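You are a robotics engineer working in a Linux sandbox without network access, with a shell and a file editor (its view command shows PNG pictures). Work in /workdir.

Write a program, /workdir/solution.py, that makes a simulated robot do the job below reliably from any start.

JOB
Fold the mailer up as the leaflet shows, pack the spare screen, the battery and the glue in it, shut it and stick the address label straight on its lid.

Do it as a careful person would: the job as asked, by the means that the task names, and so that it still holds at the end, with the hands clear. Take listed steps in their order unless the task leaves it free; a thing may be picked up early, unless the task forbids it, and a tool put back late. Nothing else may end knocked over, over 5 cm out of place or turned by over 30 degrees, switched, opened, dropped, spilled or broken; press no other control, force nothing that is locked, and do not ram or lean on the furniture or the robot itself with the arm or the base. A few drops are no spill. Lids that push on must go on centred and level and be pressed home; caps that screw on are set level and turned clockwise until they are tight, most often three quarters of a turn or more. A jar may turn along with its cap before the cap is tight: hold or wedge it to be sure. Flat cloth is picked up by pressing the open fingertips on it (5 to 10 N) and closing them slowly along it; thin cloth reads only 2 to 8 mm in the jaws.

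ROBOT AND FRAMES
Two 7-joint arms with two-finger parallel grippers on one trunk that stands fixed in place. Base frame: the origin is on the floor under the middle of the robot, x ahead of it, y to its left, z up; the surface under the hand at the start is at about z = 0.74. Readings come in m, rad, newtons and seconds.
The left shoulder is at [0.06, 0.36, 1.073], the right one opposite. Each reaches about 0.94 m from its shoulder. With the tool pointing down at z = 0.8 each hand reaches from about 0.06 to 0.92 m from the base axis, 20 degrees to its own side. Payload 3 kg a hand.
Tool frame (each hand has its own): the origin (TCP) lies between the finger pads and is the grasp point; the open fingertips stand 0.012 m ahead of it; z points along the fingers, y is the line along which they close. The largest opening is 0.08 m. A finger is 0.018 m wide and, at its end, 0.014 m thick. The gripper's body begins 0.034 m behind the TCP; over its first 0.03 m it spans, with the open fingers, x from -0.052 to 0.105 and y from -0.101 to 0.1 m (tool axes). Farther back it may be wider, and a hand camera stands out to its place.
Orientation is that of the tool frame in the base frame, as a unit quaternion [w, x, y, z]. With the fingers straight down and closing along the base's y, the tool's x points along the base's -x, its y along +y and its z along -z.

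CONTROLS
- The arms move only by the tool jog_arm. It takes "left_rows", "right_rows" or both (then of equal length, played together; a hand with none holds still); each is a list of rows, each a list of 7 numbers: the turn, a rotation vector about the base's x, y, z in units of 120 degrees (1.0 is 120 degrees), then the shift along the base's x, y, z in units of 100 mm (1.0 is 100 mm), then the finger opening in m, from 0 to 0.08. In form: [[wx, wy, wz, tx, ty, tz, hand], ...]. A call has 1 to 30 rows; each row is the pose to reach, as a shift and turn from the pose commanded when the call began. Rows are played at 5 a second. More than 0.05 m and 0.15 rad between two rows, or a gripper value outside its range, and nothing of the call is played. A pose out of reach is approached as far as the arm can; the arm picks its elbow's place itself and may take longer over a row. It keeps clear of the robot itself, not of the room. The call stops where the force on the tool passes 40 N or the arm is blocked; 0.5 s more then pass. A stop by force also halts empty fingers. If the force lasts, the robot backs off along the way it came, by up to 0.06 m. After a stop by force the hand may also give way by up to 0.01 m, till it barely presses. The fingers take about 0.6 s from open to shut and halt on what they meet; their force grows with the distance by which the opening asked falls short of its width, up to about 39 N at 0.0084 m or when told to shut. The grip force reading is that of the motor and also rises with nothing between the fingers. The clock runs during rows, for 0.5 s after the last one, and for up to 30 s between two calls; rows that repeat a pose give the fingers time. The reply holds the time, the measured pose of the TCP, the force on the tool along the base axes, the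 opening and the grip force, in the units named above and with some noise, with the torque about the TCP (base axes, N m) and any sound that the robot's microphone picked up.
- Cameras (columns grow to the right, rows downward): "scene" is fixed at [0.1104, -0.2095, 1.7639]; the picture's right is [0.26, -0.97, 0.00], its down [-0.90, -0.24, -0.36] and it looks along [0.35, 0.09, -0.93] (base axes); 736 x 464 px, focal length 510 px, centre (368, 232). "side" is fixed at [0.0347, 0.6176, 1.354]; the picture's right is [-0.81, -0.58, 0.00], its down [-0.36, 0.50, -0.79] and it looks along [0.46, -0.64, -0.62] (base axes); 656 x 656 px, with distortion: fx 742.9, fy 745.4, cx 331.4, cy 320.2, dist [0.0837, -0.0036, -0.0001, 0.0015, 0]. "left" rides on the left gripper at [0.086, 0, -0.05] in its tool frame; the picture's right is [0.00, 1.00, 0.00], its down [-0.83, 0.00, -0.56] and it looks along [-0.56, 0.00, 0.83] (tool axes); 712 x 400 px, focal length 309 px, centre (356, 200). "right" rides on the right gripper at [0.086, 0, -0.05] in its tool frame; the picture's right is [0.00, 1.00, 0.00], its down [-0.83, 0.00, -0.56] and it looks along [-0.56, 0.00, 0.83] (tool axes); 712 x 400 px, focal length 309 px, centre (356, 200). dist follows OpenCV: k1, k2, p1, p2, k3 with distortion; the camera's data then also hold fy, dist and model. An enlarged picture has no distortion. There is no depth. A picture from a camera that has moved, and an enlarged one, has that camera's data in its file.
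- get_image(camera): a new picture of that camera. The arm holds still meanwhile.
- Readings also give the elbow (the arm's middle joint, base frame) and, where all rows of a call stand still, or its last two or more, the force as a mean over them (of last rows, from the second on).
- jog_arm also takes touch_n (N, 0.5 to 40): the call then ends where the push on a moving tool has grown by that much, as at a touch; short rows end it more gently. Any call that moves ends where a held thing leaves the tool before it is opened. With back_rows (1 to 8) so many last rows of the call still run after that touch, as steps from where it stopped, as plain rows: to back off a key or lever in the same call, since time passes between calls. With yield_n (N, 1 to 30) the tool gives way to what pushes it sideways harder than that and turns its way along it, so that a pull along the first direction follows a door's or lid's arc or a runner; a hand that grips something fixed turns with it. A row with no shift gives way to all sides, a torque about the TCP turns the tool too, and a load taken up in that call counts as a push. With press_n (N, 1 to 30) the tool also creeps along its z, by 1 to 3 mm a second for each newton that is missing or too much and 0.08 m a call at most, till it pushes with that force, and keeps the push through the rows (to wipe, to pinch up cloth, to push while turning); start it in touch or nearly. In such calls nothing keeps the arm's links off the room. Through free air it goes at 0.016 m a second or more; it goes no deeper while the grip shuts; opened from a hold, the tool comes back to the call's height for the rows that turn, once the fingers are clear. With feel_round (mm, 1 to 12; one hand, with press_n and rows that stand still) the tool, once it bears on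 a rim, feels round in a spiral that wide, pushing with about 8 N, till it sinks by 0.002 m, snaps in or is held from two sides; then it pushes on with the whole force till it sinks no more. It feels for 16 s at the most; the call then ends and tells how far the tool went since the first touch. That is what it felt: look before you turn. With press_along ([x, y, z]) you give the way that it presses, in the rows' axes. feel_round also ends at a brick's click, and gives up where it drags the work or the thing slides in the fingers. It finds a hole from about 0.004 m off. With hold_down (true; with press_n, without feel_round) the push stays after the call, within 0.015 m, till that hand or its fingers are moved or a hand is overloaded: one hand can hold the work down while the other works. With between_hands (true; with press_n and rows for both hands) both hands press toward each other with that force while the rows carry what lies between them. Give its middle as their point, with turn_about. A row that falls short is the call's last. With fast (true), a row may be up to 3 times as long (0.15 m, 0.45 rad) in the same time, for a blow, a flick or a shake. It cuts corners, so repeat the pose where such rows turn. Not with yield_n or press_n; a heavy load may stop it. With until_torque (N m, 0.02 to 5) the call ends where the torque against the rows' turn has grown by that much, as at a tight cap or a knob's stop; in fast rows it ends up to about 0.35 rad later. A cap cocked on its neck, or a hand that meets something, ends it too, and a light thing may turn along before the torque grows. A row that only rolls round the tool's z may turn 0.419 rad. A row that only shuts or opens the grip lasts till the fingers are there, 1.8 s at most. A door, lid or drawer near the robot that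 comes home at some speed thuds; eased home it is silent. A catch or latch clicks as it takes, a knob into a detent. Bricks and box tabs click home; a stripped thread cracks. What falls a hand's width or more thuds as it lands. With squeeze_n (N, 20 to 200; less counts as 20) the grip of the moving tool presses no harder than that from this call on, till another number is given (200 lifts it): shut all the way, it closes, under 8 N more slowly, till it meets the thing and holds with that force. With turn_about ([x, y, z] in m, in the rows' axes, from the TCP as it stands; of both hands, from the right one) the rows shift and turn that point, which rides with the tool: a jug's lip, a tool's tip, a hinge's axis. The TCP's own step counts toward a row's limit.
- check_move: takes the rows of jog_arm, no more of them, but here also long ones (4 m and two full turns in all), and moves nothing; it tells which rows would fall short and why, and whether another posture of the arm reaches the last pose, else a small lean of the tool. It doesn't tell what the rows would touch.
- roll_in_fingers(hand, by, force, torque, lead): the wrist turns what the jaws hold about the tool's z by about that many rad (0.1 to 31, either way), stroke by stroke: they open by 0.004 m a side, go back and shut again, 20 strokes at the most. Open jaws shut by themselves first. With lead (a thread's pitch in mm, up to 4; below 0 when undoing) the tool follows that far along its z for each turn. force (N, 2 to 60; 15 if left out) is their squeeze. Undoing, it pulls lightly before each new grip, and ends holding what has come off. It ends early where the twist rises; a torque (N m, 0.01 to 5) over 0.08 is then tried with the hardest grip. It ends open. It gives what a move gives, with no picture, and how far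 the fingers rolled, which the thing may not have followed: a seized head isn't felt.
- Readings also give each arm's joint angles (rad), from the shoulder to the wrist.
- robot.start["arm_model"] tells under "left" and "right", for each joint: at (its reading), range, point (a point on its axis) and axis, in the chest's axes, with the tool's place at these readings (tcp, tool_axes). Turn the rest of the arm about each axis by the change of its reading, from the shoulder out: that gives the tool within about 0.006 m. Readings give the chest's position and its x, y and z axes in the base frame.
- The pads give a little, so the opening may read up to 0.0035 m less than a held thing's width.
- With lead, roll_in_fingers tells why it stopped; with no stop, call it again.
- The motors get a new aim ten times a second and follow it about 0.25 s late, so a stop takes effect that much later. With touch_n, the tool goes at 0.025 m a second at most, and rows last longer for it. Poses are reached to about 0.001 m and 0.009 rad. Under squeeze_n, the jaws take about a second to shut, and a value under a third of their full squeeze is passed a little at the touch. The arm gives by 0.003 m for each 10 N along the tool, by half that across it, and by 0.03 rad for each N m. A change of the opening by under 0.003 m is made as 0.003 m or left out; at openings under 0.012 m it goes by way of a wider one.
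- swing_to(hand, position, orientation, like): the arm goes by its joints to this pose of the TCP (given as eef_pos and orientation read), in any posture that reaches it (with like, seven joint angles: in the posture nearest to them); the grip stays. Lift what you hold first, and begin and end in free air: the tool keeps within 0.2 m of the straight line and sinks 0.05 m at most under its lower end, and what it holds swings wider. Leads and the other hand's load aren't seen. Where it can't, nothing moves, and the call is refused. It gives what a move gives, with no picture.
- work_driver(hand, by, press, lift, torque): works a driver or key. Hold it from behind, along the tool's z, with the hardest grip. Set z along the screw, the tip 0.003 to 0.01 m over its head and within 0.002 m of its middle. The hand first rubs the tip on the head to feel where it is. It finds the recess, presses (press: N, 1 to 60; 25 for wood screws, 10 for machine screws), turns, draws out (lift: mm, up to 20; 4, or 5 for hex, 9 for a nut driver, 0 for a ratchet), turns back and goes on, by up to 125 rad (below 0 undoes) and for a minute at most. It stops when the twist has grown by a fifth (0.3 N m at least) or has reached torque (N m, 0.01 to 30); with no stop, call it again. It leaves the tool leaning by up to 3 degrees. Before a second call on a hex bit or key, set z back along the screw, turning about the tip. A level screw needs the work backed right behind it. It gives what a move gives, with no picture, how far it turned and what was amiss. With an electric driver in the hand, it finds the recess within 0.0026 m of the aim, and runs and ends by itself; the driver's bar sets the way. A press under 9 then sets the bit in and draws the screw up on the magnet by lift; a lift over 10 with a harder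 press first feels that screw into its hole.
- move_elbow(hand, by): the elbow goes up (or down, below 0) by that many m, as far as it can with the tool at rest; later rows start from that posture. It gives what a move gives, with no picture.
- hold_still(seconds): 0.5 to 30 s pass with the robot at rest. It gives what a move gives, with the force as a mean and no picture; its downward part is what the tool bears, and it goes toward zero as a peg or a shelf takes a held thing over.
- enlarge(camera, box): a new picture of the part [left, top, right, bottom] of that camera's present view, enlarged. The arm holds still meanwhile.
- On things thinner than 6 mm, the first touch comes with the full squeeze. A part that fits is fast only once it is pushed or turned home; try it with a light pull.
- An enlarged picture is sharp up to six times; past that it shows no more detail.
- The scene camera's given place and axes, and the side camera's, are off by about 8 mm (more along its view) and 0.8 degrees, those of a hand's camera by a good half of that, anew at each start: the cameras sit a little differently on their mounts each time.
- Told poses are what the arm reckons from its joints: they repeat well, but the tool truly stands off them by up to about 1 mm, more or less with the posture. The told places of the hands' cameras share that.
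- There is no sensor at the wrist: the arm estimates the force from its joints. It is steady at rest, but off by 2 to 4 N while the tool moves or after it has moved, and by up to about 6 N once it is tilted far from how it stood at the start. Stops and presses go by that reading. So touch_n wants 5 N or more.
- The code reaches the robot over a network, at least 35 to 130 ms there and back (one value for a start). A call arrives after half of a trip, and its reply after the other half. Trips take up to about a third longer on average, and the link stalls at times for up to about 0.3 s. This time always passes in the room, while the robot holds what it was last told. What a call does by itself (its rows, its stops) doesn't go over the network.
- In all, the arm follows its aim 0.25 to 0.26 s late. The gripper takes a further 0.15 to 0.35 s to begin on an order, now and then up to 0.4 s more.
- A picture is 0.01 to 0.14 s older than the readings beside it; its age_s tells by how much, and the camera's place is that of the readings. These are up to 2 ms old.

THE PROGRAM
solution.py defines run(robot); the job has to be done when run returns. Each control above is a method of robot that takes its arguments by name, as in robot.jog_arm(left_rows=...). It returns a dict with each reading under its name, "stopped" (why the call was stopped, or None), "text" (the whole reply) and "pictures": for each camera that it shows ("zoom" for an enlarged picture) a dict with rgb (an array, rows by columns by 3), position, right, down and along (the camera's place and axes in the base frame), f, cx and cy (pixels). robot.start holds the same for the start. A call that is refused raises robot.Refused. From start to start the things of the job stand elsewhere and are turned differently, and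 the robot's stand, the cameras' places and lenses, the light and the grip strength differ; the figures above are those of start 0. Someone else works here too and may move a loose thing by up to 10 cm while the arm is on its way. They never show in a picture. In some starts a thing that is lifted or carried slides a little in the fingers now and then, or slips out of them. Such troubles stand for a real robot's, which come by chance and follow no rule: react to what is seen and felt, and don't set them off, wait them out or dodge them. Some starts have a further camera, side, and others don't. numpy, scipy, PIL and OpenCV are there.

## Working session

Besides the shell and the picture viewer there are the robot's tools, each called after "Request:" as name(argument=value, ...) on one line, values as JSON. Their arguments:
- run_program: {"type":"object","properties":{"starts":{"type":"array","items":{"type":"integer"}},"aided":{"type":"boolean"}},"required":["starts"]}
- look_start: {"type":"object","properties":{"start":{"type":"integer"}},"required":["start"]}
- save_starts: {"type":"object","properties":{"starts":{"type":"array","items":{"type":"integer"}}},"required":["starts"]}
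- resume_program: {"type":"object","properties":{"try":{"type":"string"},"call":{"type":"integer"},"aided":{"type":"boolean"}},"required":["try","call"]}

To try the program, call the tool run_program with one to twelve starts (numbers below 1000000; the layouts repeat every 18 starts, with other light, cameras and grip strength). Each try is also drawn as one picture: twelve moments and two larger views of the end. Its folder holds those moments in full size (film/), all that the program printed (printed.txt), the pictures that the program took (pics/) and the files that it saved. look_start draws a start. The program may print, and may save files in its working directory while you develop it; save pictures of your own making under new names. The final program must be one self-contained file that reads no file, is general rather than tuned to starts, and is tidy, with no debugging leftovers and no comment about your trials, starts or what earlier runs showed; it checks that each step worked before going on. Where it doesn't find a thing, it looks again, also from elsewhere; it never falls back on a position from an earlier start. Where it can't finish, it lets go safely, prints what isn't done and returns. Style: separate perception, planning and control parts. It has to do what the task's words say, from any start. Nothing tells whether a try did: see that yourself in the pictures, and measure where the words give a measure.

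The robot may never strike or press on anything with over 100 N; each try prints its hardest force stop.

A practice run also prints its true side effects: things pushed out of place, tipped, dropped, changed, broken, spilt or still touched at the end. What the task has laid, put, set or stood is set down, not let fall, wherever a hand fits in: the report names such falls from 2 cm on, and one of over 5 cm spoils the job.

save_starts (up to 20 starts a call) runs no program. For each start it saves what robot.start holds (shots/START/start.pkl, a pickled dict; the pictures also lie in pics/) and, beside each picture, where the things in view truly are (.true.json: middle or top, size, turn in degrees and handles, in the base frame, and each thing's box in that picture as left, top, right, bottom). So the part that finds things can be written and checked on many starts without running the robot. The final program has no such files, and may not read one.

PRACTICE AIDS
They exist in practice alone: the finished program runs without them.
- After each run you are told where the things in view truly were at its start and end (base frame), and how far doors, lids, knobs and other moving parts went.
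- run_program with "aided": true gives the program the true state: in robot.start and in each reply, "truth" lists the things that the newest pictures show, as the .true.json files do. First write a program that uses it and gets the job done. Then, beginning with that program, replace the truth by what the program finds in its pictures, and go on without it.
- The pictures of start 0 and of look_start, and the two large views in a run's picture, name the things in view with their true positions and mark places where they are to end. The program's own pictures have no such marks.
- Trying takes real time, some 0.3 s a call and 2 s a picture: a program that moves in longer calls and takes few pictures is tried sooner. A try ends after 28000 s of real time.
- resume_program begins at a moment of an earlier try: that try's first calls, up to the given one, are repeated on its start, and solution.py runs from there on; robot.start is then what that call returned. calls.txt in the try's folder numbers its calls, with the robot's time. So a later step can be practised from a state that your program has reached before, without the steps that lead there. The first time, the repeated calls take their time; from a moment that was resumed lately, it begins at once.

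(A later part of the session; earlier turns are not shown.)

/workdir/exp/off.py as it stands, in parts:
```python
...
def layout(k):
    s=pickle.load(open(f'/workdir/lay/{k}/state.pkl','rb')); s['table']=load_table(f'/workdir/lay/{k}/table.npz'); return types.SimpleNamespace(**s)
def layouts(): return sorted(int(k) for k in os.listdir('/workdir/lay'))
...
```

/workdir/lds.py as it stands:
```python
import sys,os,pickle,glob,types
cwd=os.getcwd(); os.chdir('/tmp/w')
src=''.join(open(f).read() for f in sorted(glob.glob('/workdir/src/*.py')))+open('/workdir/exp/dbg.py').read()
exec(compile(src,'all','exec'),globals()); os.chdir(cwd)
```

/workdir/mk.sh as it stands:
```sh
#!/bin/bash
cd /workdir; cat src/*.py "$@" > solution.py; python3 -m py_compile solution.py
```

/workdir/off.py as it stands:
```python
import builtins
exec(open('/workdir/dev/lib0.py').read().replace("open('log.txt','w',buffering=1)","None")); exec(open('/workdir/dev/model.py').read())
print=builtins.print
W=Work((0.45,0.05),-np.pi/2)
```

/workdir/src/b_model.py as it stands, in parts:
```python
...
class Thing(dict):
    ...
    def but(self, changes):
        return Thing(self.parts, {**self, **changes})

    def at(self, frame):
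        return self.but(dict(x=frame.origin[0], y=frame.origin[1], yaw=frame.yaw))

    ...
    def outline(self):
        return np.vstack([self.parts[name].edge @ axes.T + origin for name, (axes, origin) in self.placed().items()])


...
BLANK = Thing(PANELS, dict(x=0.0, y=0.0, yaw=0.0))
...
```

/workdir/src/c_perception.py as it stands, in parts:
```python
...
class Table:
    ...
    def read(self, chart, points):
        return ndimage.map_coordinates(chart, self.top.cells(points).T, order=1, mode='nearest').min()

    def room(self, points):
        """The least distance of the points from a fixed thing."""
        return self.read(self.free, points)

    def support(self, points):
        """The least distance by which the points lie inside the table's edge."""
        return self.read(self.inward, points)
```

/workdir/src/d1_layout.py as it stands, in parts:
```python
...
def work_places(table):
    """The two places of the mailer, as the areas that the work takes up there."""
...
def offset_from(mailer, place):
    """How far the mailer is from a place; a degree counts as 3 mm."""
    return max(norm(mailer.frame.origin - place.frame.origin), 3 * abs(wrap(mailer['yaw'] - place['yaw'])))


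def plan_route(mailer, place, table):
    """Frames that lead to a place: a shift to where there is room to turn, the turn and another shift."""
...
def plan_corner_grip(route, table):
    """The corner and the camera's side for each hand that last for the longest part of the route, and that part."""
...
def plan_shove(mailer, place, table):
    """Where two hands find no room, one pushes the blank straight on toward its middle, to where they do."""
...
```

```bash
cd /workdir; ls -t exp | head -30; cat exp/plans.py; cat exp/off.py; cat src/d1_layout.py
```

```text
r1.py
dbg.py
x1.py
clear.py
bend.py
ends.py
t_drag.py
t_rim.py
t_tuck.py
margins3.py
margins2.py
margins.py
brief2.py
brief.py
lift.py
ik.py
reach.py
surveys.py
items.py
colours.py
plans.py
t2.py
c.py
t1.py
t0.py
sub.py
bench.py
off.py
slide.py
dbg0.py
exec(open('/workdir/exp/off.py').read())
ims=[]
for k in [int(a) for a in sys.argv[1:]] or layouts():
    L=layout(k); t=L.table; c,sq=work_places(t); busy=[c,sq]
    for start, place in ((L.mailer,c),(L.mailer.but(c),sq)):
        shape = start if place is c else Thing(area((-230, 230, -70, 110)), start)
        busy += map(shape.at, plan_route(shape, place, t))
    I=dict(L.items); chart=t.distance_from(busy)
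    for _ in range(5):
        w=[n for n,i in I.items() if t.read(chart,i.outline())<12]
        if not w: break
        n=max(w,key=lambda n:I[n]['y']); I[n]=plan_parking(I[n],STOWAGE[n].offset,[v for j,v in I.items() if j!=n],busy,t)
    m=L.mailer; out=[]
    for _ in range(7):
        if offset_from(m,c)<12: break
        r=plan_route(m,c,t)
        try: g,rr=plan_corner_grip(r,t) or plan_shove(m,c,t); n=len(rr); r=rr if len(g)==1 else r
        except Trouble: out.append('NONE'); break
        P={h:[corner_pose(f,*g[h]) for f in r[:n]] for h in g}
        out.append(f"{'SHOVE' if len(g)==1 else ''}{n}/{len(r)} room{min(hand_room(t,p) for h in g for p in P[h]):.0f} reach{min(reach_margin(h,p) for h in g for p in P[h]):.0f} sup{min(t.support([p.tip]) for h in g for p in P[h]):.0f}"); m=m.at(r[n-1])
    print(k,(c['x'],c['y']),'room',round(t.room(c.outline())),'sup',round(t.support([c.frame.point((-195,0,0))])),(sq['x'],sq['y']),w,out)
    ims.append(draw(t,[(chart<0,(255,0,0)),(L.mailer,(255,200,100)),*[(i,(0,255,0)) for i in I.values()]],k)[::3,::3] if 0 else cv2.resize(draw(t,[(chart<0,(255,0,0)),(L.mailer,(255,200,100)),*[(i,(0,255,0)) for i in I.values()]],k),None,fx=.66,fy=.66,interpolation=cv2.INTER_AREA))
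sheet(ims,4)
exec(open('/workdir/lds.py').read())
import json
from PIL import Image
def pic(path):
    d=json.load(open(path[:-3]+'json')); d['rgb']=np.array(Image.open(path).convert('RGB')); return d
def load_table(f):
    t=Table.__new__(Table); t.top=TopView([]); d=np.load(f); t.free,t.inward=d['free'].astype(float),d['inward'].astype(float); return t
def from_pics(folder,k):
    cams={h:Camera() for h in HANDS}; views=[]
    for f in sorted(glob.glob(folder+'/pics/*.png'))[:12]:
        n,h=os.path.basename(f)[:-4].split('_')
        if h in HANDS and 0<int(n)<=7:
            p=pic(f); A=np.c_[p['right'],p['down'],p['along']]@np.linalg.inv(np.c_[(0,1,0),(-.83,0,-.56),(-.56,0,.83)])
            tip=(np.array(p['position'])-TABLE_TOP)*1000-A@vec(86,0,-62); views.append(View(p,cams[h],Pose(tip,A,80)))
    m=find_blank(views); m,_=refine(m,views,dict(x=20,y=20,yaw=5)); items={n:find_item(n,views) for n in ITEM_SIZES}; label=find_label(views)
    t=Table(views,[m,*items.values()],Thing(FEEDER,label))
    os.makedirs(f'/workdir/lay/{k}',exist_ok=True); np.savez_compressed(f'/workdir/lay/{k}/table.npz',free=t.free.astype('f2'),inward=t.inward.astype('f2'))
    pickle.dump(dict(mailer=m,items=items,label=label),open(f'/workdir/lay/{k}/state.pkl','wb'))
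def layout(k):
    s=pickle.load(open(f'/workdir/lay/{k}/state.pkl','rb')); s['table']=load_table(f'/workdir/lay/{k}/table.npz'); return types.SimpleNamespace(**s)
def layouts(): return sorted(int(k) for k in os.listdir('/workdir/lay'))
def draw(t,things,tag=''):
    im=np.full(t.free.shape+(3,),(90,120,170),np.uint8); im[t.inward<0]=40; im[t.free<0]=(230,230,230)
    for th,c in things:
        if isinstance(th,np.ndarray): im[th]=(im[th]*0.6+np.array(c)*0.4); continue
        for p in t.top.cells(th.outline()).round().astype(int):
            if 0<=p[0]<im.shape[0] and 0<=p[1]<im.shape[1]: im[p[0],p[1]]=c
    im=np.ascontiguousarray(im[20:290,60:540][::-1,::-1]); cv2.putText(im,str(tag),(5,20),0,0.7,(255,255,0),2); return im
def sheet(ims,cols=3,f='/tmp/m.png'):
    ims=ims+[ims[0]*0]*(-len(ims)%cols); Image.fromarray(np.vstack([np.hstack(ims[i:i+cols]) for i in range(0,len(ims),cols)])).save(f)
def pic_files(folder):
    calls=[int(l.split()[0]) for l in open(folder+'/calls.txt') if 'get_image' in l]
    fs=[f for f in sorted(glob.glob(folder+'/pics/*.png'),key=lambda f:int(os.path.basename(f).split('_')[0])) if not os.path.basename(f).startswith('000')]
    return dict(zip(calls[::-1],fs[::-1]))
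def view_of(f,cams):
    h=os.path.basename(f)[:-4].split('_')[1]
    p=pic(f); A=np.c_[p['right'],p['down'],p['along']]@np.linalg.inv(np.c_[(0,1,0),(-.83,0,-.56),(-.56,0,.83)])
    tip=(np.array(p['position'])-TABLE_TOP)*1000-A@vec(86,0,-62); return View(p,cams[h],Pose(tip,A,80))
def views_at(folder,lo,hi,cams):
    return [view_of(f,cams) for n,f in sorted(pic_files(folder).items()) if lo<=n<=hi]
def overlay(v,m,c=(255,0,0)):
    im=v.rgb.copy()
    for p in v.project(m.outline()).round().astype(int):
        if v.within(p): im[p[1],p[0]]=c
    return im
def case(folder,n):
    st=pickle.load(open(f'{folder}/state{n}.pkl','rb')); before,choices,T,t=pickle.load(open(f'{folder}/truth{n}.pkl','rb'))
    return st,before,choices,T,t


# ======================================================================================================
# Planning: where to work
# ======================================================================================================

SHOULDERS = {'left': vec(60, 360, 333), 'right': vec(60, -360, 333)}
OUTWARD = {'left': EY, 'right': -EY}
HAND_OUTLINE = np.array([(x, y * side, 0) for side in (1, -1)
                         for x, y in ((18, 103), (-18, 103), (28, 60), (-28, 60), (65, 22), (105, 22), (-55, 22))])


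def area(*rectangles):
    return {str(bounds): Part(rectangle(*bounds), 0) for bounds in rectangles}


# The front and back walls are raised with the blank lying crosswise, so that each hand has one end of it on its
# own side; the rest is done with the front wall toward the robot. These areas hold the blank and the hands.
CROSSWISE_AREA = area((-230, 230, -55, 55), (-135, 135, -240, 270), (-100, 105, 270, 400))
SQUARE_AREA = area((-360, 360, -45, 30), (-290, 290, -110, 110), (-220, 220, 0, 190), (-130, 130, 0, 250))


def wrist(hand, pose):
    """The wrist as seen from the shoulder."""
    return pose.tip - 219 * pose.axes[:, 2] - SHOULDERS[hand]


def reach_margin(hand, pose):
    """How far the wrist is from being too near the shoulder or too far from it."""
    span = norm(wrist(hand, pose))
    return min(span - 315, 775 - span)


def kept_from_shoulder(hand, pose, span):
    """The pose, moved outward on the level if that is needed to keep the wrist so far from the shoulder."""
    x, y, z = wrist(hand, pose)
    lack = np.sqrt(max(0, span ** 2 - z ** 2)) - np.hypot(x, y)
    return pose.moved(max(0, lack) * unit((x, y, 0)))


def hand_room(table, pose):
    return table.room(pose.tip + HAND_OUTLINE @ pose.axes.T)


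def work_places(table):
    """The two places of the mailer, as the areas that the work takes up there."""
    def best(parts, yaw, footing, wish, wrists):
        def cost(place):
            room = table.room(outline + (*place, 0))
            span = min(norm(turned.frame.point(point) + (*place, 0) - SHOULDERS[hand])
                       for hand, point in wrists.items())
            footed = table.support(turned.frame.point([footing]) + (*place, 0))
            return (8 * max(0, 20 - room) + 30 * max(0, 3 - room) + 10 * max(0, 295 - span) + 20 * max(0, -footed)
                    + norm(np.subtract(place, wish)))

        turned = Thing(parts, dict(x=0, y=0, yaw=yaw))
        outline = turned.outline()
        x, y = min(itertools.product(range(390, 680, 10), range(-120, 220, 10)), key=cost)
        return turned.but(dict(x=x, y=y))

    return (best(CROSSWISE_AREA, 0, (-218, 0, 0), (470, -30), {'left': (0, 320, 220), 'right': (0, -200, 220)}),
            best(SQUARE_AREA, -90, (0, -75, 0), (470, 20), {hand: (200 * SIGN[hand], -150, 205) for hand in HANDS}))


def offset_from(mailer, place):
    """How far the mailer is from a place; a degree counts as 3 mm."""
    return max(norm(mailer.frame.origin - place.frame.origin), 3 * abs(wrap(mailer['yaw'] - place['yaw'])))


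def plan_route(mailer, place, table):
    """Frames that lead to a place: a shift to where there is room to turn, the turn and another shift."""
    start, goal = mailer.frame, place.frame
    outline = start.local(mailer.outline())[::2]
    change = wrap(goal.yaw - start.yaw)

    def route(via, change):
        stops = [vec(*start.origin[:2], start.yaw), vec(*via, start.yaw), vec(*via, start.yaw + change),
                 vec(*goal.origin[:2], start.yaw + change)]
        return [start] + [Frame(*values) for a, b in zip(stops, stops[1:])
                          for values in np.linspace(a, b, int(norm((b - a) * (1, 1, 3)) / 15) + 2)[1:]]

    def cost(frames):
        crowding = sum(max(0, 20 - table.room(frame.point(outline))) for frame in frames)
        overhang = sum(max(0, 60 - table.support(frame.point([(0, 30, 0)]))) for frame in frames)
        return crowding + overhang + 3 * len(frames)

    vias = [start.origin[:2]] + [goal.origin[:2] + (x, y) for x in range(-120, 91, 30) for y in range(-90, 151, 30)]
    return min((route(via, change) for via in vias), key=cost)


# The flat blank is carried between two closed hands, each with its fingertips in an inside corner of the outline.
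CORNER_PAIRS = [((x * s, y), (-130 * s, -50.5)) for x, y in ((130, 50.5), (73, 208.5)) for s in (1, -1)]
SHOVES = [((130, 50.5), -EX), ((-130, 50.5), EX), ((0, -113), EY), ((0, 267.5), -EY)]
CAMERA_SIDES = (EX, EY, -EX, -EY)


def corner_pose(frame, corner, camera, z=1.7, gap=0.7):
    half = vec(9, 13.3) if camera[0] else vec(13.3, 9)
    return frame.pose((*(corner + np.sign(corner) * (half + gap)), z), EZ, camera, 0)


def corner_margins(hand, corner, camera, route, table):
    """How amply a hand can stay in a corner, at each frame of a route. A lack weighs more than a surplus."""
    def margin(pose):
        reach, room = reach_margin(hand, pose), hand_room(table, pose) - 11
        return min(reach, 3 * reach, room, 10 * room, table.support([pose.tip]) - 15,
                   (pose.axes[:, 0] @ OUTWARD[hand] - cos(100)) * 200)

    return np.array([margin(corner_pose(frame, corner, camera)) for frame in route])


def plan_corner_grip(route, table):
    """The corner and the camera's side for each hand that last for the longest part of the route, and that part."""
    options = []
    for pair in CORNER_PAIRS + [pair[::-1] for pair in CORNER_PAIRS]:
        apart = np.array([(frame.axes[1, :2] @ unit(np.subtract(*pair)) - cos(52)) * 200 for frame in route])
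        if apart[0] < -10:
            continue
        choices = [[(corner, camera, corner_margins(hand, corner, camera, route, table)) for camera in CAMERA_SIDES]
                   for hand, corner in zip(HANDS, pair)]
        for left, right in itertools.product(*choices):
            margins = np.minimum.accumulate(np.min([apart, left[2], right[2]], axis=0))
            options.append((margins, {'left': left[:2], 'right': right[:2]}))
    for slack in (0, 10):
        margins, grip = max(options, key=lambda option: ((option[0] > -slack).sum(), np.minimum(option[0], 40).mean()))
        count = (margins > -slack).sum()
        if count >= min(5, len(route)):
            return grip, route[:count]
    return None


def plan_shove(mailer, place, table):
    """Where two hands find no room, one pushes the blank straight on toward its middle, to where they do."""
    start, options = mailer.frame, []
    outline = start.local(mailer.outline())
    for (corner, way), length, hand, camera in itertools.product(SHOVES, (40, 60, 90), HANDS, CAMERA_SIDES):
        route = [Frame(*start.point(way * ahead)[:2], start.yaw) for ahead in range(0, length + 1, 10)]
        margin = min(corner_margins(hand, corner, camera, route, table).min(), table.support([route[-1].origin]) - 50,
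                     (table.room(route[-1].point(outline)) - 5) / 3, start.point((*corner, 0)) @ OUTWARD[hand] + 50)
        if margin > -10:
            cost = norm(route[-1].origin - place.frame.origin) - 3 * min(margin, 20)
            options.append((cost, {hand: (corner, camera)}, route))
    if not options:
        raise Trouble('there is no way to get hold of the blank')
    shoves = [option[1:] for option in sorted(options, key=lambda option: option[0])]
    return next(((grip, route) for grip, route in shoves
                 if plan_corner_grip(plan_route(mailer.at(route[-1]), place, table), table)), shoves[0])


def footprint(item, fingers_too=False):
    """Points all over the ground under an item, and with that the ground that the fingers need to take it."""
    length, width = item.parts['body'].corners.max(axis=0) + (0, 28 * fingers_too)
    return item.frame.point([(x, y, 0) for x in np.linspace(-length, length, 9) for y in np.linspace(-width, width, 7)])


def plan_parking(item, offset, others, busy, table):
    """A place for an item that is clear of the busy areas, where a hand fits over its middle and `offset` beside it."""
    chart, neighbours = table.distance_from(busy), table.distance_from(others)

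    def cost(place):
        ground, way = footprint(place), np.sign(place['yaw'] - 45)
        poses = [place.frame.pose((way * along, 0, 80), EZ, EX * way, 0) for along in (0, offset)]
        margins = (table.read(chart, ground) - 20,
                   table.support(ground) - 12,
                   min(hand_room(table, pose) for pose in poses) - 25,
                   min(reach_margin('left', pose) for pose in poses) - 20,
                   table.read(neighbours, footprint(place, True)) - 10,
                   table.read(neighbours, ground) - 35)
        return (-20 * np.minimum(margins, 0).sum() - np.minimum(margins, 30).sum()
                + norm(place.frame.origin - item.frame.origin) / 20)

    return min((item.but(dict(x=x, y=y, yaw=yaw)) for x in range(300, 821, 20) for y in range(200, 661, 20)
                for yaw in (0, 90)), key=cost)
```

```bash
cd /workdir; nproc; cat > exp/mix.py <<'EOT'
exec(open('/workdir/exp/off.py').read())
from multiprocessing import Pool
def one(k):
    L=layout(k); t=L.table; c,sq=work_places(t); rng=np.random.default_rng(k); res=[]
    own=(round(t.room(L.mailer.outline())),round(t.support(L.mailer.outline())))
    while len(res)<10:
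        m=m0=BLANK.but(dict(x=rng.uniform(370,700),y=rng.uniform(-270,120),yaw=rng.uniform(-180,180)))
        if t.room(m.outline())<8 or t.support(m.outline())<0: continue
        out=[]
        for _ in range(9):
            if offset_from(m,c)<12: break
            r=plan_route(m,c,t)
            try: g,rr=plan_corner_grip(r,t) or plan_shove(m,c,t); n=len(rr); r=rr if len(g)==1 else r
            except Trouble: out.append('NONE'); break
            out.append(f"{'S' if len(g)==1 else ''}{n}/{len(r)}"+(f"!room{x:.0f}" if (x:=min(t.room(m.at(f).outline()) for f in r[:n]))<0 else '')); m=m.at(r[n-1])
        res.append((round(m0['x']),round(m0['y']),round(m0['yaw']),out))
    return k,own,res
if __name__=='__main__':
    with Pool(8) as p:
        for k,own,res in p.imap(one,layouts()):
            print(k,own,[len(r[3]) for r in res],[r for r in res if len(r[3])>3 or any('NONE' in o or '!' in o for o in r[3])],flush=True)
EOT
OMP_NUM_THREADS=1 timeout 550 python3 exp/mix.py | cut -c1-600
```

```text
2
0 (38, -16) [2, 1, 1, 1, 3, 1, 3, 2, 1, 2] []
1 (90, -12) [2, 1, 2, 1, 1, 1, 2, 2, 2, 2] [(600, -220, -45, ['S5/5!room-14', '26/26!room-14'])]
2 (25, -11) [5, 2, 3, 4, 2, 3, 2, 4, 1, 2] [(587, -51, -126, ['7/32', '5/27', '7/24', '18/19', '4/4']), (610, 84, -83, ['15/27', 'S10/10', '9/10', '4/4']), (598, -88, -68, ['5/20', 'S5/5', '13/15', '4/4'])]
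3 (15, 77) [2, 2, 1, 2, 2, 2, 1, 1, 5, 2] [(625, -116, -173, ['8/45', 'S5/5', '5/41', '23/38', '17/17'])]
4 (29, 13) [1, 2, 2, 2, 2, 2, 1, 3, 2, 1] []
5 (1, 85) [2, 4, 2, 1, 2, 2, 2, 2, 1, 1] [(537, -73, -95, ['6/24', '5/20', 'S5/5', '16/16'])]
6 (57, -7) [3, 3, 1, 2, 2, 2, 2, 1, 2, 3] []
7 (40, 8) [3, 1, 2, 3, 3, 2, 3, 1, 2, 2] []
8 (18, 18) [4, 2, 3, 2, 1, 3, 2, 2, 2, 2] [(478, 115, -65, ['19/24', 'S5/5', '5/9', '6/6'])]
9 (107, -92) [1, 1, 2, 1, 4, 2, 4, 1, 3, 3] [(554, 82, -174, ['21/51', '22/32', '5/11', '8/8']), (566, 110, -171, ['20/50', '22/32', '5/11', '8/8'])]
10 (23, -28) [5, 3, 2, 3, 2, 1, 3, 1, 2, 1] [(560, 24, 118, ['13/31', '6/20', 'S5/5', '5/18', '15/15'])]
11 (56, 20) [2, 6, 1, 3, 2, 2, 1, 1, 3, 3] [(614, -32, -169, ['5/43', 'S5/5', '15/44', '22/31', '10/11', '4/4'])]
12 (52, 1) [2, 2, 3, 3, 3, 2, 4, 3, 4, 2] [(496, -214, -81, ['12/30', 'S5/5', '19/20', '4/4']), (449, -166, -92, ['11/29', 'S5/5', '19/20', '4/4'])]
13 (127, -84) [2, 3, 2, 3, 2, 2, 2, 4, 2, 4] [(579, -19, 131, ['6/32', '7/28', '9/23', '16/16']), (550, -21, 135, ['5/31', '8/28', '8/22', '16/16'])]
14 (102, -39) [1, 1, 1, 2, 2, 2, 1, 2, 3, 3] []
15 (42, -75) [2, 2, 2, 2, 1, 3, 2, 1, 2, 2] [(645, -88, 35, ['S5/5!room-15', 'S10/10!room-15', '15/15']), (687, -15, 49, ['S5/5!room-18', '22/22!room-18'])]
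16 (73, -45) [2, 2, 2, 2, 2, 2, 2, 2, 2, 2] []
17 (50, 30) [1, 1, 2, 1, 1, 2, 2, 1, 2, 2] []
```

```bash
cd /workdir; ./mk.sh; wc -l solution.py; sed -n 1,45p solution.py; grep -nE "open\(|truth|pickle|\bTODO\b|debug|trial|/workdir|np\.load|imread" solution.py; grep -n "print(" solution.py; grep -nE "^\s*#|  # " solution.py | grep -v "=====" | cut -c1-150; python3 -m pyflakes solution.py 2>&1 | head; awk 'length>120' solution.py | wc -l
```

```text
2005 solution.py
"""Folds a mailer from its flat blank, packs it, shuts it and sticks the address label on its lid.

Lengths are in mm and angles in degrees. The world frame is the robot's base frame, raised to the table top.
The mailer's frame lies in the middle of its floor, with x toward its right wall and y toward its back wall.
"""
import contextlib
import itertools
import re
from collections import namedtuple
from functools import partial

import cv2
import numpy as np
from scipy import ndimage, stats
from scipy.spatial.transform import Rotation

# ======================================================================================================
# Geometry
# ======================================================================================================

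EX, EY, EZ = np.eye(3)
TABLE_TOP = np.array([0.0, 0.0, 0.74])
HANDS = ('left', 'right')
OTHER = {'left': 'right', 'right': 'left'}
SIGN = {'left': -1, 'right': 1}


class Trouble(Exception):
    """A step has gone wrong."""


def vec(*values):
    return np.array(values, float)


def sin(angle):
    return np.sin(np.radians(angle))


def cos(angle):
    return np.cos(np.radians(angle))


def norm(v):
    return float(np.linalg.norm(v))
755:def footprint(item, fingers_too=False):
766:        ground, way = footprint(place), np.sign(place['yaw'] - 45)
772:                   table.read(neighbours, footprint(place, True)) - 10,
1027:        swept = np.vstack([footprint(item) + shift * part for part in (0.4, 0.7, 1)])
1031:                   hand_room(table, grasp) - 20, table.read(neighbours, footprint(item.moved(shift), True)) - 10)
1937:            print('Drawing back, as', trouble)
1998:            print('Giving up, as', trouble)
2005:    print('Not done: ' + ', '.join(undone) if undone else 'The mailer is folded, packed, shut and labelled.')
18:# Geometry
125:# Models of the things
231:# A side wall is locked, or it has sprung back from there, or it has hardly been lifted.
245:# Perception
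609:# Planning: where to work
622:# The front and back walls are raised with the blank lying crosswise, so that each hand has one end of it on its
623:# own side; the rest is done with the front wall toward the robot. These areas hold the blank and the hands.
696:# The flat blank is carried between two closed hands, each with its fingertips in an inside corner of the outline.
782:# Planning: the poses of the hands
831:    # The angles and squeezes by which a lifted panel is let down again.
886:    # Ways of the fingers at a side wall, all at one y: x and z, the lean, the opening and the lean toward the robot.
894:    # The wing's angle, and the place of the fingertips along the lid's x and z. It allows for the lid giving way.
897:    # The ear's angle, the radius and height of a spot on it, the hand's lean toward the robot and the spot of its tips.
1040:# The items are stacked in this order. They are held near one end and tilted, for the hand to stay clear of the walls.
1052:# The places of the fingertips along the label and over the table, and their opening. In the pinch, the lower pad
1053:# follows the arc on which the label's free end bends up, so that it does not shove the label back.
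1098:# Control: the arms
1105:    GIVE = vec(0.15, 0.15, 0.3)     # mm for each newton, along the tool's axes
1228:# Control: the job
1235:# place is where the mailer has to be for the step, done judges by the last look, and needs are the steps that every
1236:# try of it rests on.
1248:    # ---- Looking
1317:    # ---- Making room
1341:    # ---- Handling the items
1451:    # ---- Moving the mailer
1496:    # ---- Front and back walls
1540:        if rig.push('left', plan.back_press(128), step=4) > 0.5:    # The fingertips may snag at the lid's crease.
1558:    # ---- Ears
1624:    # ---- Side walls
1714:    # ---- Lid
1810:    # ---- Packing
1828:    # ---- Label
1922:    # ---- The whole
python3.13: No module named pyflakes
0
```

Request:
run_program(starts=[200,201,202,203,204,205,206,207,208,209,210,211])

```text
start 200: the program ran to its end; ended at 1455 s after 703 calls; force stops 0; side effects: none; picture: runs/255_start200/film.png
truly, at the start (base frame, m): mailer middle [0.545, -0.087, 0.741], turned -106.0 degrees; spare screen middle [0.489, 0.267, 0.748], turned -91.0 degrees; mailer inside top [0.549, -0.088, 0.743], turned -106.0 degrees; battery middle [0.759, 0.154, 0.748], turned 168.0 degrees; glue middle [0.662, 0.392, 0.749], turned 37.0 degrees; address label middle [0.553, -0.402, 0.815], turned -57.0 degrees; mailer right outer wall middle [0.512, -0.204, 0.741], turned to -0.0 degrees (shut 90.0, open 0.0); mailer right back ear middle [0.593, -0.211, 0.741], turned to 0.0 degrees (shut 90.0, open 0.0); mailer right wall top middle [0.502, -0.238, 0.741], turned to -0.0 degrees (shut 90.0, open 0.0); mailer right inner wall middle [0.493, -0.272, 0.741], turned to -0.0 degrees (shut 90.0, open 0.0); mailer back wall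 middle [0.624, -0.109, 0.741], turned to -0.0 degrees (shut 90.0, open 0.0); mailer right front ear middle [0.439, -0.168, 0.741], turned to -0.0 degrees (shut 90.0, open 0.0); label feeder middle [0.587, -0.379, 0.777], turned -57.0 degrees; mailer right lid wing middle [0.672, -0.228, 0.741], turned to 0.0 degrees (shut 90.0, open 0.0); mailer front wall middle [0.467, -0.065, 0.741], turned to 0.0 degrees (shut 90.0, open 0.0); mailer lid middle [0.7, -0.131, 0.741], turned to -0.0 degrees (shut 90.0, open 0.0)
truly, at the end (base frame, m): mailer middle [0.519, 0.042, 0.741], turned -89.0 degrees; spare screen middle [0.519, 0.045, 0.751], turned -89.0 degrees; mailer inside top [0.523, 0.042, 0.743], turned -89.0 degrees; battery middle [0.521, 0.043, 0.767], turned 90.0 degrees; glue middle [0.521, 0.041, 0.784], turned 91.0 degrees; address label middle [0.522, 0.02, 0.806], turned -90.0 degrees; mailer left wall top middle [0.518, 0.127, 0.807], turned to 89.9 degrees (shut 90.0, open 0.0); mailer left front ear middle [0.49, 0.126, 0.773], turned to 89.4 degrees (shut 90.0, open 0.0); mailer left lid wing middle [0.52, 0.118, 0.781], turned to 91.2 degrees (shut 90.0, open 0.0); mailer left outer wall middle [0.517, 0.13, 0.774], turned to 89.6 degrees (shut 90.0, open 0.0); mailer left inner wall middle [0.518, 0.123, 0.775], turned to 89.5 degrees (shut 90.0, open 0.0); label feeder middle [0.587, -0.379, 0.777], turned -57.0 degrees; mailer left back ear middle [0.544, 0.127, 0.772], turned to 89.4 degrees (shut 90.0, open 0.0); mailer right wall top middle [0.52, -0.044, 0.807], turned to 90.0 degrees (shut 90.0, open 0.0); mailer lid middle [0.519, 0.042, 0.804], turned to 91.5 degrees (shut 90.0, open 0.0); mailer front wall middle [0.469, 0.041, 0.774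], turned to 89.2 degrees (shut 90.0, open 0.0)
truly, parts that move: mailer right outer wall turns from 90 (shut) to 0 (open) degrees: -0 at the start, -0.1 to 90.5 on the way, 89.6 at the end; mailer right back ear turns from 90 (shut) to 0 (open) degrees: 0 at the start, -31.9 to 145.9 on the way, 89.4 at the end; mailer right wall top turns from 90 (shut) to 0 (open) degrees: -0 at the start, -0.6 to 92.3 on the way, 90 at the end; mailer right inner wall turns from 90 (shut) to 0 (open) degrees: -0 at the start, -0 to 140.6 on the way, 89.4 at the end; mailer back wall turns from 90 (shut) to 0 (open) degrees: -0 at the start, -0 to 149.2 on the way, 91.2 at the end; mailer right front ear turns from 90 (shut) to 0 (open) degrees: -0 at the start, -40.6 to 154.2 on the way, 89.4 at the end; mailer right lid wing turns from 90 (shut) to 0 (open) degrees: 0 at the start, 0 to 155.4 on the way, 92.3 at the end; mailer front wall turns from 90 (shut) to 0 (open) degrees: 0 at the start, 0 to 149.2 on the way, 89.2 at the end
The mailer is folded, packed, shut and labelled.

start 201: the program ran to its end; ended at 1406 s after 641 calls; force stops 0; side effects: none; picture: runs/255_start201/film.png
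truly, at the start (base frame, m): mailer middle [0.685, -0.036, 0.741], turned 130.0 degrees; spare screen middle [0.485, 0.183, 0.748], turned 38.0 degrees; mailer inside top [0.682, -0.039, 0.743], turned 130.0 degrees; battery middle [0.709, 0.174, 0.748], turned -41.0 degrees; glue middle [0.554, 0.331, 0.749], turned -89.0 degrees; address label middle [0.53, -0.467, 0.815], turned -95.0 degrees; mailer right inner wall middle [0.563, 0.112, 0.741], turned to -0.0 degrees (shut 90.0, open 0.0); mailer right wall top middle [0.585, 0.085, 0.741], turned to -0.0 degrees (shut 90.0, open 0.0); mailer tuck flap middle [0.502, -0.188, 0.741], turned to -0.0 degrees (shut 90.0, open 0.0); mailer lid middle [0.561, -0.139, 0.741], turned to -0.0 degrees (shut 90.0, open 0.0); mailer right outer wall middle [0.608, 0.057, 0.741], turned to -0.0 degrees (shut 90.0, open 0.0); mailer left lid wing middle [0.626, -0.216, 0.741], turned to 0.0 degrees (shut 90.0, open 0.0); mailer right lid wing middle [0.497, -0.061, 0.741], turned to 0.0 degrees (shut 90.0, open 0.0); mailer back wall middle [0.622, -0.088, 0.741], turned to -0.0 degrees (shut 90.0, open 0.0); mailer right front ear middle [0.679, 0.097, 0.741], turned to -0.0 degrees (shut 90.0, open 0.0); mailer right back ear middle [0.556, -0.005, 0.741], turned to 0.0 degrees (shut 90.0, open 0.0)
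truly, at the end (base frame, m): mailer middle [0.492, 0.012, 0.741], turned -92.0 degrees; spare screen middle [0.493, 0.016, 0.751], turned 88.0 degrees; mailer inside top [0.496, 0.012, 0.743], turned -92.0 degrees; battery middle [0.495, 0.014, 0.767], turned -92.0 degrees; glue middle [0.495, 0.011, 0.784], turned -93.0 degrees; address label middle [0.494, -0.007, 0.806], turned -93.0 degrees; mailer left wall top middle [0.496, 0.097, 0.807], turned to 88.0 degrees (shut 90.0, open 0.0); mailer right wall top middle [0.489, -0.073, 0.807], turned to 90.2 degrees (shut 90.0, open 0.0); mailer left front ear middle [0.468, 0.098, 0.773], turned to 89.4 degrees (shut 90.0, open 0.0); mailer left outer wall middle [0.496, 0.1, 0.774], turned to 89.6 degrees (shut 90.0, open 0.0); mailer left lid wing middle [0.497, 0.088, 0.781], turned to 91.7 degrees (shut 90.0, open 0.0); mailer left inner wall middle [0.496, 0.093, 0.775], turned to 91.4 degrees (shut 90.0, open 0.0); mailer left back ear middle [0.523, 0.096, 0.772], turned to 89.4 degrees (shut 90.0, open 0.0); mailer right outer wall middle [0.489, -0.077, 0.774], turned to 89.6 degrees (shut 90.0, open 0.0); mailer right front ear middle [0.461, -0.072, 0.773], turned to 89.4 degrees (shut 90.0, open 0.0); mailer right lid wing middle [0.491, -0.064, 0.781], turned to 92.9 degrees (shut 90.0, open 0.0)
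truly, parts that move: mailer right inner wall turns from 90 (shut) to 0 (open) degrees: -0 at the start, -0 to 137.3 on the way, 89.2 at the end; mailer right wall top turns from 90 (shut) to 0 (open) degrees: -0 at the start, -0.8 to 92.3 on the way, 90.2 at the end; mailer tuck flap turns from 90 (shut) to 0 (open) degrees: -0 at the start, -0.1 to 109.7 on the way, 88.1 at the end; mailer lid turns from 90 (shut) to 0 (open) degrees: -0 at the start, -104.6 to 91.5 on the way, 91.5 at the end; mailer right outer wall turns from 90 (shut) to 0 (open) degrees: -0 at the start, -0.1 to 90.5 on the way, 89.6 at the end; mailer left lid wing turns from 90 (shut) to 0 (open) degrees: 0 at the start, 0 to 155.8 on the way, 91.7 at the end; mailer right lid wing turns from 90 (shut) to 0 (open) degrees: 0 at the start, 0 to 157.1 on the way, 92.9 at the end; mailer back wall turns from 90 (shut) to 0 (open) degrees: -0 at the start, -0 to 151.1 on the way, 91.2 at the end
The mailer is folded, packed, shut and labelled.

start 202: the program ran to its end; ended at 1303 s after 600 calls; force stops 0; side effects: none; picture: runs/255_start202/film.png
truly, at the start (base frame, m): mailer middle [0.56, -0.055, 0.741], turned -9.0 degrees; spare screen middle [0.46, 0.245, 0.748], turned 136.0 degrees; mailer inside top [0.56, -0.051, 0.743], turned -9.0 degrees; battery middle [0.589, 0.327, 0.748], turned 67.0 degrees; glue middle [0.672, 0.209, 0.749], turned -19.0 degrees; address label middle [0.508, -0.436, 0.815], turned -61.0 degrees; label feeder middle [0.544, -0.416, 0.777], turned -61.0 degrees; mailer front wall middle [0.547, -0.135, 0.741], turned to 0.0 degrees (shut 90.0, open 0.0); mailer left front ear middle [0.443, -0.118, 0.741], turned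 to -0.0 degrees (shut 90.0, open 0.0); mailer right front ear middle [0.653, -0.15, 0.741], turned to -0.0 degrees (shut 90.0, open 0.0); mailer tuck flap middle [0.596, 0.18, 0.741], turned to -0.0 degrees (shut 90.0, open 0.0); mailer left outer wall middle [0.44, -0.037, 0.741], turned to -0.0 degrees (shut 90.0, open 0.0); mailer left wall top middle [0.405, -0.031, 0.741], turned to -0.0 degrees (shut 90.0, open 0.0); mailer right outer wall middle [0.679, -0.073, 0.741], turned to -0.0 degrees (shut 90.0, open 0.0); mailer left inner wall middle [0.37, -0.026, 0.741], turned to -0.0 degrees (shut 90.0, open 0.0); mailer lid middle [0.584, 0.104, 0.741], turned to -0.0 degrees (shut 90.0, open 0.0)
truly, at the end (base frame, m): mailer middle [0.493, 0.017, 0.741], turned -94.0 degrees; spare screen middle [0.495, 0.022, 0.751], turned 86.0 degrees; mailer inside top [0.497, 0.017, 0.743], turned -94.0 degrees; battery middle [0.496, 0.018, 0.767], turned 86.0 degrees; glue middle [0.494, 0.015, 0.784], turned -95.0 degrees; address label middle [0.491, -0.003, 0.806], turned -95.0 degrees; mailer left wall top middle [0.498, 0.102, 0.807], turned to 88.7 degrees (shut 90.0, open 0.0); mailer right wall top middle [0.487, -0.068, 0.806], turned to 90.5 degrees (shut 90.0, open 0.0); label feeder middle [0.544, -0.416, 0.777], turned -61.0 degrees; mailer left front ear middle [0.471, 0.104, 0.773], turned to 89.4 degrees (shut 90.0, open 0.0); mailer left outer wall middle [0.499, 0.105, 0.774], turned to 89.6 degrees (shut 90.0, open 0.0); mailer left lid wing middle [0.5, 0.093, 0.781], turned to 92.1 degrees (shut 90.0, open 0.0); mailer left inner wall middle [0.498, 0.098, 0.775], turned to 90.6 degrees (shut 90.0, open 0.0); mailer left back ear middle [0.525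, 0.1, 0.772], turned to 89.4 degrees (shut 90.0, open 0.0); mailer right outer wall middle [0.487, -0.071, 0.774], turned to 89.6 degrees (shut 90.0, open 0.0); mailer right lid wing middle [0.49, -0.059, 0.781], turned to 92.3 degrees (shut 90.0, open 0.0)
truly, parts that move: mailer front wall turns from 90 (shut) to 0 (open) degrees: 0 at the start, 0 to 148.7 on the way, 89.2 at the end; mailer left front ear turns from 90 (shut) to 0 (open) degrees: -0 at the start, -56.4 to 152.8 on the way, 89.4 at the end; mailer right front ear turns from 90 (shut) to 0 (open) degrees: -0 at the start, -44.7 to 154 on the way, 89.4 at the end; mailer tuck flap turns from 90 (shut) to 0 (open) degrees: -0 at the start, -0.1 to 109.9 on the way, 88.1 at the end; mailer left outer wall turns from 90 (shut) to 0 (open) degrees: -0 at the start, -0.3 to 90.5 on the way, 89.6 at the end; mailer left wall top turns from 90 (shut) to 0 (open) degrees: -0 at the start, -0.5 to 92.9 on the way, 88.7 at the end; mailer right outer wall turns from 90 (shut) to 0 (open) degrees: -0 at the start, -0.1 to 90.5 on the way, 89.6 at the end; mailer left inner wall turns from 90 (shut) to 0 (open) degrees: -0 at the start, -0 to 140.5 on the way, 90.6 at the end
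The mailer is folded, packed, shut and labelled.

start 203: the program ran to its end; ended at 1398 s after 636 calls; force stops 0; side effects: none; picture: runs/255_start203/film.png
truly, at the start (base frame, m): mailer middle [0.67, -0.112, 0.741], turned 68.0 degrees; spare screen middle [0.399, 0.184, 0.748], turned -177.0 degrees; mailer inside top [0.666, -0.111, 0.743], turned 68.0 degrees; battery middle [0.572, 0.224, 0.748], turned 61.0 degrees; glue middle [0.724, 0.252, 0.749], turned 98.0 degrees; address label middle [0.578, -0.385, 0.815], turned -112.0 degrees; mailer left back ear middle [0.556, -0.181, 0.741], turned to 0.0 degrees (shut 90.0, open 0.0); mailer left lid wing middle [0.483, -0.145, 0.741], turned to 0.0 degrees (shut 90.0, open 0.0); mailer left wall top middle [0.611, -0.258, 0.741], turned to -0.0 degrees (shut 90.0, open 0.0); mailer left outer wall middle [0.624, -0.224, 0.741], turned to -0.0 degrees (shut 90.0, open 0.0); mailer left inner wall middle [0.598, -0.29, 0.741], turned to -0.0 degrees (shut 90.0, open 0.0); mailer back wall middle [0.594, -0.082, 0.741], turned to -0.0 degrees (shut 90.0, open 0.0); label feeder middle [0.616, -0.401, 0.777], turned -112.0 degrees; mailer lid middle [0.52, -0.052, 0.741], turned to -0.0 degrees (shut 90.0, open 0.0); mailer left front ear middle [0.704, -0.241, 0.741], turned to -0.0 degrees (shut 90.0, open 0.0); mailer tuck flap middle [0.45, -0.023, 0.741], turned to -0.0 degrees (shut 90.0, open 0.0)
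truly, at the end (base frame, m): mailer middle [0.489, 0.031, 0.741], turned -89.0 degrees; spare screen middle [0.49, 0.034, 0.751], turned 92.0 degrees; mailer inside top [0.493, 0.031, 0.743], turned -89.0 degrees; battery middle [0.492, 0.031, 0.767], turned 91.0 degrees; glue middle [0.492, 0.031, 0.784], turned 91.0 degrees; address label middle [0.491, 0.01, 0.806], turned -90.0 degrees; mailer left wall top middle [0.488, 0.116, 0.807], turned to 89.6 degrees (shut 90.0, open 0.0); mailer left outer wall middle [0.488, 0.12, 0.774], turned to 89.6 degrees (shut 90.0, open 0.0); mailer left lid wing middle [0.49, 0.107, 0.781], turned to 92.5 degrees (shut 90.0, open 0.0); mailer left front ear middle [0.46, 0.116, 0.773], turned to 89.4 degrees (shut 90.0, open 0.0); mailer left inner wall middle [0.488, 0.112, 0.775], turned to 89.8 degrees (shut 90.0, open 0.0); mailer left back ear middle [0.515, 0.117, 0.772], turned to 89.4 degrees (shut 90.0, open 0.0); mailer right wall top middle [0.491, -0.054, 0.807], turned to 90.3 degrees (shut 90.0, open 0.0); mailer lid middle [0.489, 0.031, 0.804], turned to 91.5 degrees (shut 90.0, open 0.0); label feeder middle [0.616, -0.401, 0.777], turned -112.0 degrees; mailer right outer wall middle [0.491, -0.057, 0.774], turned to 89.6 degrees (shut 90.0, open 0.0)
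truly, parts that move: mailer left back ear turns from 90 (shut) to 0 (open) degrees: 0 at the start, -35.1 to 147.6 on the way, 89.4 at the end; mailer left lid wing turns from 90 (shut) to 0 (open) degrees: 0 at the start, 0 to 156.4 on the way, 92.5 at the end; mailer left wall top turns from 90 (shut) to 0 (open) degrees: -0 at the start, -0.6 to 92.8 on the way, 89.6 at the end; mailer left outer wall turns from 90 (shut) to 0 (open) degrees: -0 at the start, -0.1 to 90.5 on the way, 89.6 at the end; mailer left inner wall turns from 90 (shut) to 0 (open) degrees: -0 at the start, -0 to 140.1 on the way, 89.8 at the end; mailer back wall turns from 90 (shut) to 0 (open) degrees: -0 at the start, -0 to 149.9 on the way, 91.2 at the end; mailer lid turns from 90 (shut) to 0 (open) degrees: -0 at the start, -102.8 to 91.5 on the way, 91.5 at the end; mailer left front ear turns from 90 (shut) to 0 (open) degrees: -0 at the start, -56.5 to 149.5 on the way, 89.4 at the end
The mailer is folded, packed, shut and labelled.

start 204: the program ran to its end; ended at 1401 s after 670 calls; force stops 0; side effects: none; picture: runs/255_start204/film.png
truly, at the start (base frame, m): mailer middle [0.531, -0.107, 0.741], turned -126.0 degrees; spare screen middle [0.491, 0.115, 0.748], turned -160.0 degrees; mailer inside top [0.534, -0.109, 0.743], turned -126.0 degrees; battery middle [0.584, 0.305, 0.748], turned 9.0 degrees; glue middle [0.658, 0.202, 0.749], turned 57.0 degrees; address label middle [0.657, -0.429, 0.815], turned -108.0 degrees; mailer right back ear middle [0.532, -0.24, 0.741], turned to 0.0 degrees (shut 90.0, open 0.0); mailer left front ear middle [0.529, 0.026, 0.741], turned to -0.0 degrees (shut 90.0, open 0.0); mailer back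 wall middle [0.596, -0.155, 0.741], turned to -0.0 degrees (shut 90.0, open 0.0); mailer right lid wing middle [0.6, -0.283, 0.741], turned to 0.0 degrees (shut 90.0, open 0.0); mailer left inner wall middle [0.644, 0.048, 0.741], turned to -0.0 degrees (shut 90.0, open 0.0); mailer lid middle [0.661, -0.203, 0.741], turned to -0.0 degrees (shut 90.0, open 0.0); mailer right outer wall middle [0.459, -0.204, 0.741], turned to -0.0 degrees (shut 90.0, open 0.0); mailer left wall top middle [0.624, 0.02, 0.741], turned to -0.0 degrees (shut 90.0, open 0.0); mailer right wall top middle [0.438, -0.233, 0.741], turned to -0.0 degrees (shut 90.0, open 0.0); mailer tuck flap middle [0.722, -0.248, 0.741], turned to -0.0 degrees (shut 90.0, open 0.0)
truly, at the end (base frame, m): mailer middle [0.488, 0.021, 0.741], turned -91.0 degrees; spare screen middle [0.49, 0.023, 0.751], turned -90.0 degrees; mailer inside top [0.492, 0.021, 0.743], turned -91.0 degrees; battery middle [0.491, 0.021, 0.767], turned -90.0 degrees; glue middle [0.491, 0.02, 0.784], turned 89.0 degrees; address label middle [0.49, 0.0, 0.806], turned -91.0 degrees; mailer left wall top middle [0.49, 0.106, 0.807], turned to 88.9 degrees (shut 90.0, open 0.0); mailer right wall top middle [0.487, -0.064, 0.807], turned to 89.7 degrees (shut 90.0, open 0.0); mailer left outer wall middle [0.49, 0.109, 0.774], turned to 89.6 degrees (shut 90.0, open 0.0); mailer left lid wing middle [0.492, 0.097, 0.781], turned to 91.0 degrees (shut 90.0, open 0.0); mailer left front ear middle [0.462, 0.106, 0.773], turned to 89.4 degrees (shut 90.0, open 0.0); mailer left inner wall middle [0.49, 0.102, 0.775], turned to 90.5 degrees (shut 90.0, open 0.0); mailer left back ear middle [0.517, 0.105, 0.772], turned to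 89.4 degrees (shut 90.0, open 0.0); mailer right outer wall middle [0.487, -0.068, 0.774], turned to 89.6 degrees (shut 90.0, open 0.0); mailer right front ear middle [0.459, -0.064, 0.773], turned to 89.4 degrees (shut 90.0, open 0.0); mailer right lid wing middle [0.489, -0.056, 0.781], turned to 91.9 degrees (shut 90.0, open 0.0)
truly, parts that move: mailer right back ear turns from 90 (shut) to 0 (open) degrees: 0 at the start, -36.8 to 143.5 on the way, 89.4 at the end; mailer left front ear turns from 90 (shut) to 0 (open) degrees: -0 at the start, -56.3 to 152.3 on the way, 89.4 at the end; mailer back wall turns from 90 (shut) to 0 (open) degrees: -0 at the start, -0 to 150.3 on the way, 91.2 at the end; mailer right lid wing turns from 90 (shut) to 0 (open) degrees: 0 at the start, 0 to 156.1 on the way, 91.9 at the end; mailer left inner wall turns from 90 (shut) to 0 (open) degrees: -0 at the start, -0 to 141.1 on the way, 90.5 at the end; mailer lid turns from 90 (shut) to 0 (open) degrees: -0 at the start, -103 to 91.5 on the way, 91.5 at the end; mailer right outer wall turns from 90 (shut) to 0 (open) degrees: -0 at the start, -0.1 to 90.5 on the way, 89.6 at the end; mailer left wall top turns from 90 (shut) to 0 (open) degrees: -0 at the start, -0.4 to 92.2 on the way, 88.9 at the end
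The mailer is folded, packed, shut and labelled.

start 205: the program ran to its end; ended at 1381 s after 648 calls; force stops 0; side effects: none; picture: runs/255_start205/film.png
truly, at the start (base frame, m): mailer middle [0.464, -0.197, 0.741], turned -74.0 degrees; spare screen middle [0.684, 0.207, 0.748], turned 54.0 degrees; mailer inside top [0.467, -0.196, 0.743], turned -74.0 degrees; battery middle [0.449, 0.296, 0.748], turned -163.0 degrees; glue middle [0.647, 0.076, 0.749], turned -172.0 degrees; address label middle [0.628, -0.396, 0.815], turned -88.0 degrees; mailer right outer wall middle [0.497, -0.313, 0.741], turned to -0.0 degrees (shut 90.0, open 0.0); mailer right wall top middle [0.508, -0.348, 0.741], turned to -0.0 degrees (shut 90.0, open 0.0); mailer right inner wall middle [0.517, -0.381, 0.741], turned to -0.0 degrees (shut 90.0, open 0.0); mailer right back ear middle [0.57, -0.277, 0.741], turned to 0.0 degrees (shut 90.0, open 0.0); label feeder middle [0.668, -0.394, 0.777], turned -88.0 degrees; mailer right front ear middle [0.417, -0.322, 0.741], turned to -0.0 degrees (shut 90.0, open 0.0); mailer right lid wing middle [0.646, -0.249, 0.741], turned to 0.0 degrees (shut 90.0, open 0.0); mailer back wall middle [0.542, -0.174, 0.741], turned to -0.0 degrees (shut 90.0, open 0.0); mailer front wall middle [0.386, -0.22, 0.741], turned to 0.0 degrees (shut 90.0, open 0.0); mailer lid middle [0.619, -0.152, 0.741], turned to -0.0 degrees (shut 90.0, open 0.0)
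truly, at the end (base frame, m): mailer middle [0.492, 0.019, 0.741], turned -90.0 degrees; spare screen middle [0.492, 0.021, 0.751], turned 89.0 degrees; mailer inside top [0.496, 0.019, 0.743], turned -90.0 degrees; battery middle [0.493, 0.019, 0.767], turned -90.0 degrees; glue middle [0.493, 0.018, 0.784], turned 90.0 degrees; address label middle [0.491, -0.002, 0.806], turned -91.0 degrees; mailer left wall top middle [0.492, 0.104, 0.807], turned to 90.0 degrees (shut 90.0, open 0.0); mailer right wall top middle [0.491, -0.066, 0.807], turned to 90.3 degrees (shut 90.0, open 0.0); mailer left outer wall middle [0.492, 0.108, 0.774], turned to 89.6 degrees (shut 90.0, open 0.0); mailer left lid wing middle [0.494, 0.096, 0.781], turned to 89.7 degrees (shut 90.0, open 0.0); mailer left front ear middle [0.464, 0.104, 0.773], turned to 89.4 degrees (shut 90.0, open 0.0); mailer left inner wall middle [0.492, 0.101, 0.775], turned to 89.3 degrees (shut 90.0, open 0.0); mailer left back ear middle [0.519, 0.104, 0.772], turned to 89.4 degrees (shut 90.0, open 0.0); mailer right outer wall middle [0.491, -0.069, 0.774], turned to 89.6 degrees (shut 90.0, open 0.0); mailer right front ear middle [0.463, -0.066, 0.773], turned to 89.4 degrees (shut 90.0, open 0.0); mailer right lid wing middle [0.493, -0.056, 0.781], turned to 94.0 degrees (shut 90.0, open 0.0)
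truly, parts that move: mailer right outer wall turns from 90 (shut) to 0 (open) degrees: -0 at the start, -0.1 to 90.5 on the way, 89.6 at the end; mailer right wall top turns from 90 (shut) to 0 (open) degrees: -0 at the start, -0.9 to 92.5 on the way, 90.3 at the end; mailer right inner wall turns from 90 (shut) to 0 (open) degrees: -0 at the start, -0 to 140.2 on the way, 89.1 at the end; mailer right back ear turns from 90 (shut) to 0 (open) degrees: 0 at the start, -42.6 to 141.7 on the way, 89.4 at the end; mailer right front ear turns from 90 (shut) to 0 (open) degrees: -0 at the start, -45.7 to 154.8 on the way, 89.4 at the end; mailer right lid wing turns from 90 (shut) to 0 (open) degrees: 0 at the start, 0 to 157.2 on the way, 94 at the end; mailer back wall turns from 90 (shut) to 0 (open) degrees: -0 at the start, -0.1 to 151.7 on the way, 91.2 at the end; mailer front wall turns from 90 (shut) to 0 (open) degrees: 0 at the start, 0 to 150.2 on the way, 89.2 at the end
The mailer is folded, packed, shut and labelled.

start 206: the program ran to its end; ended at 1376 s after 643 calls; force stops 0; side effects: none; picture: runs/255_start206/film.png
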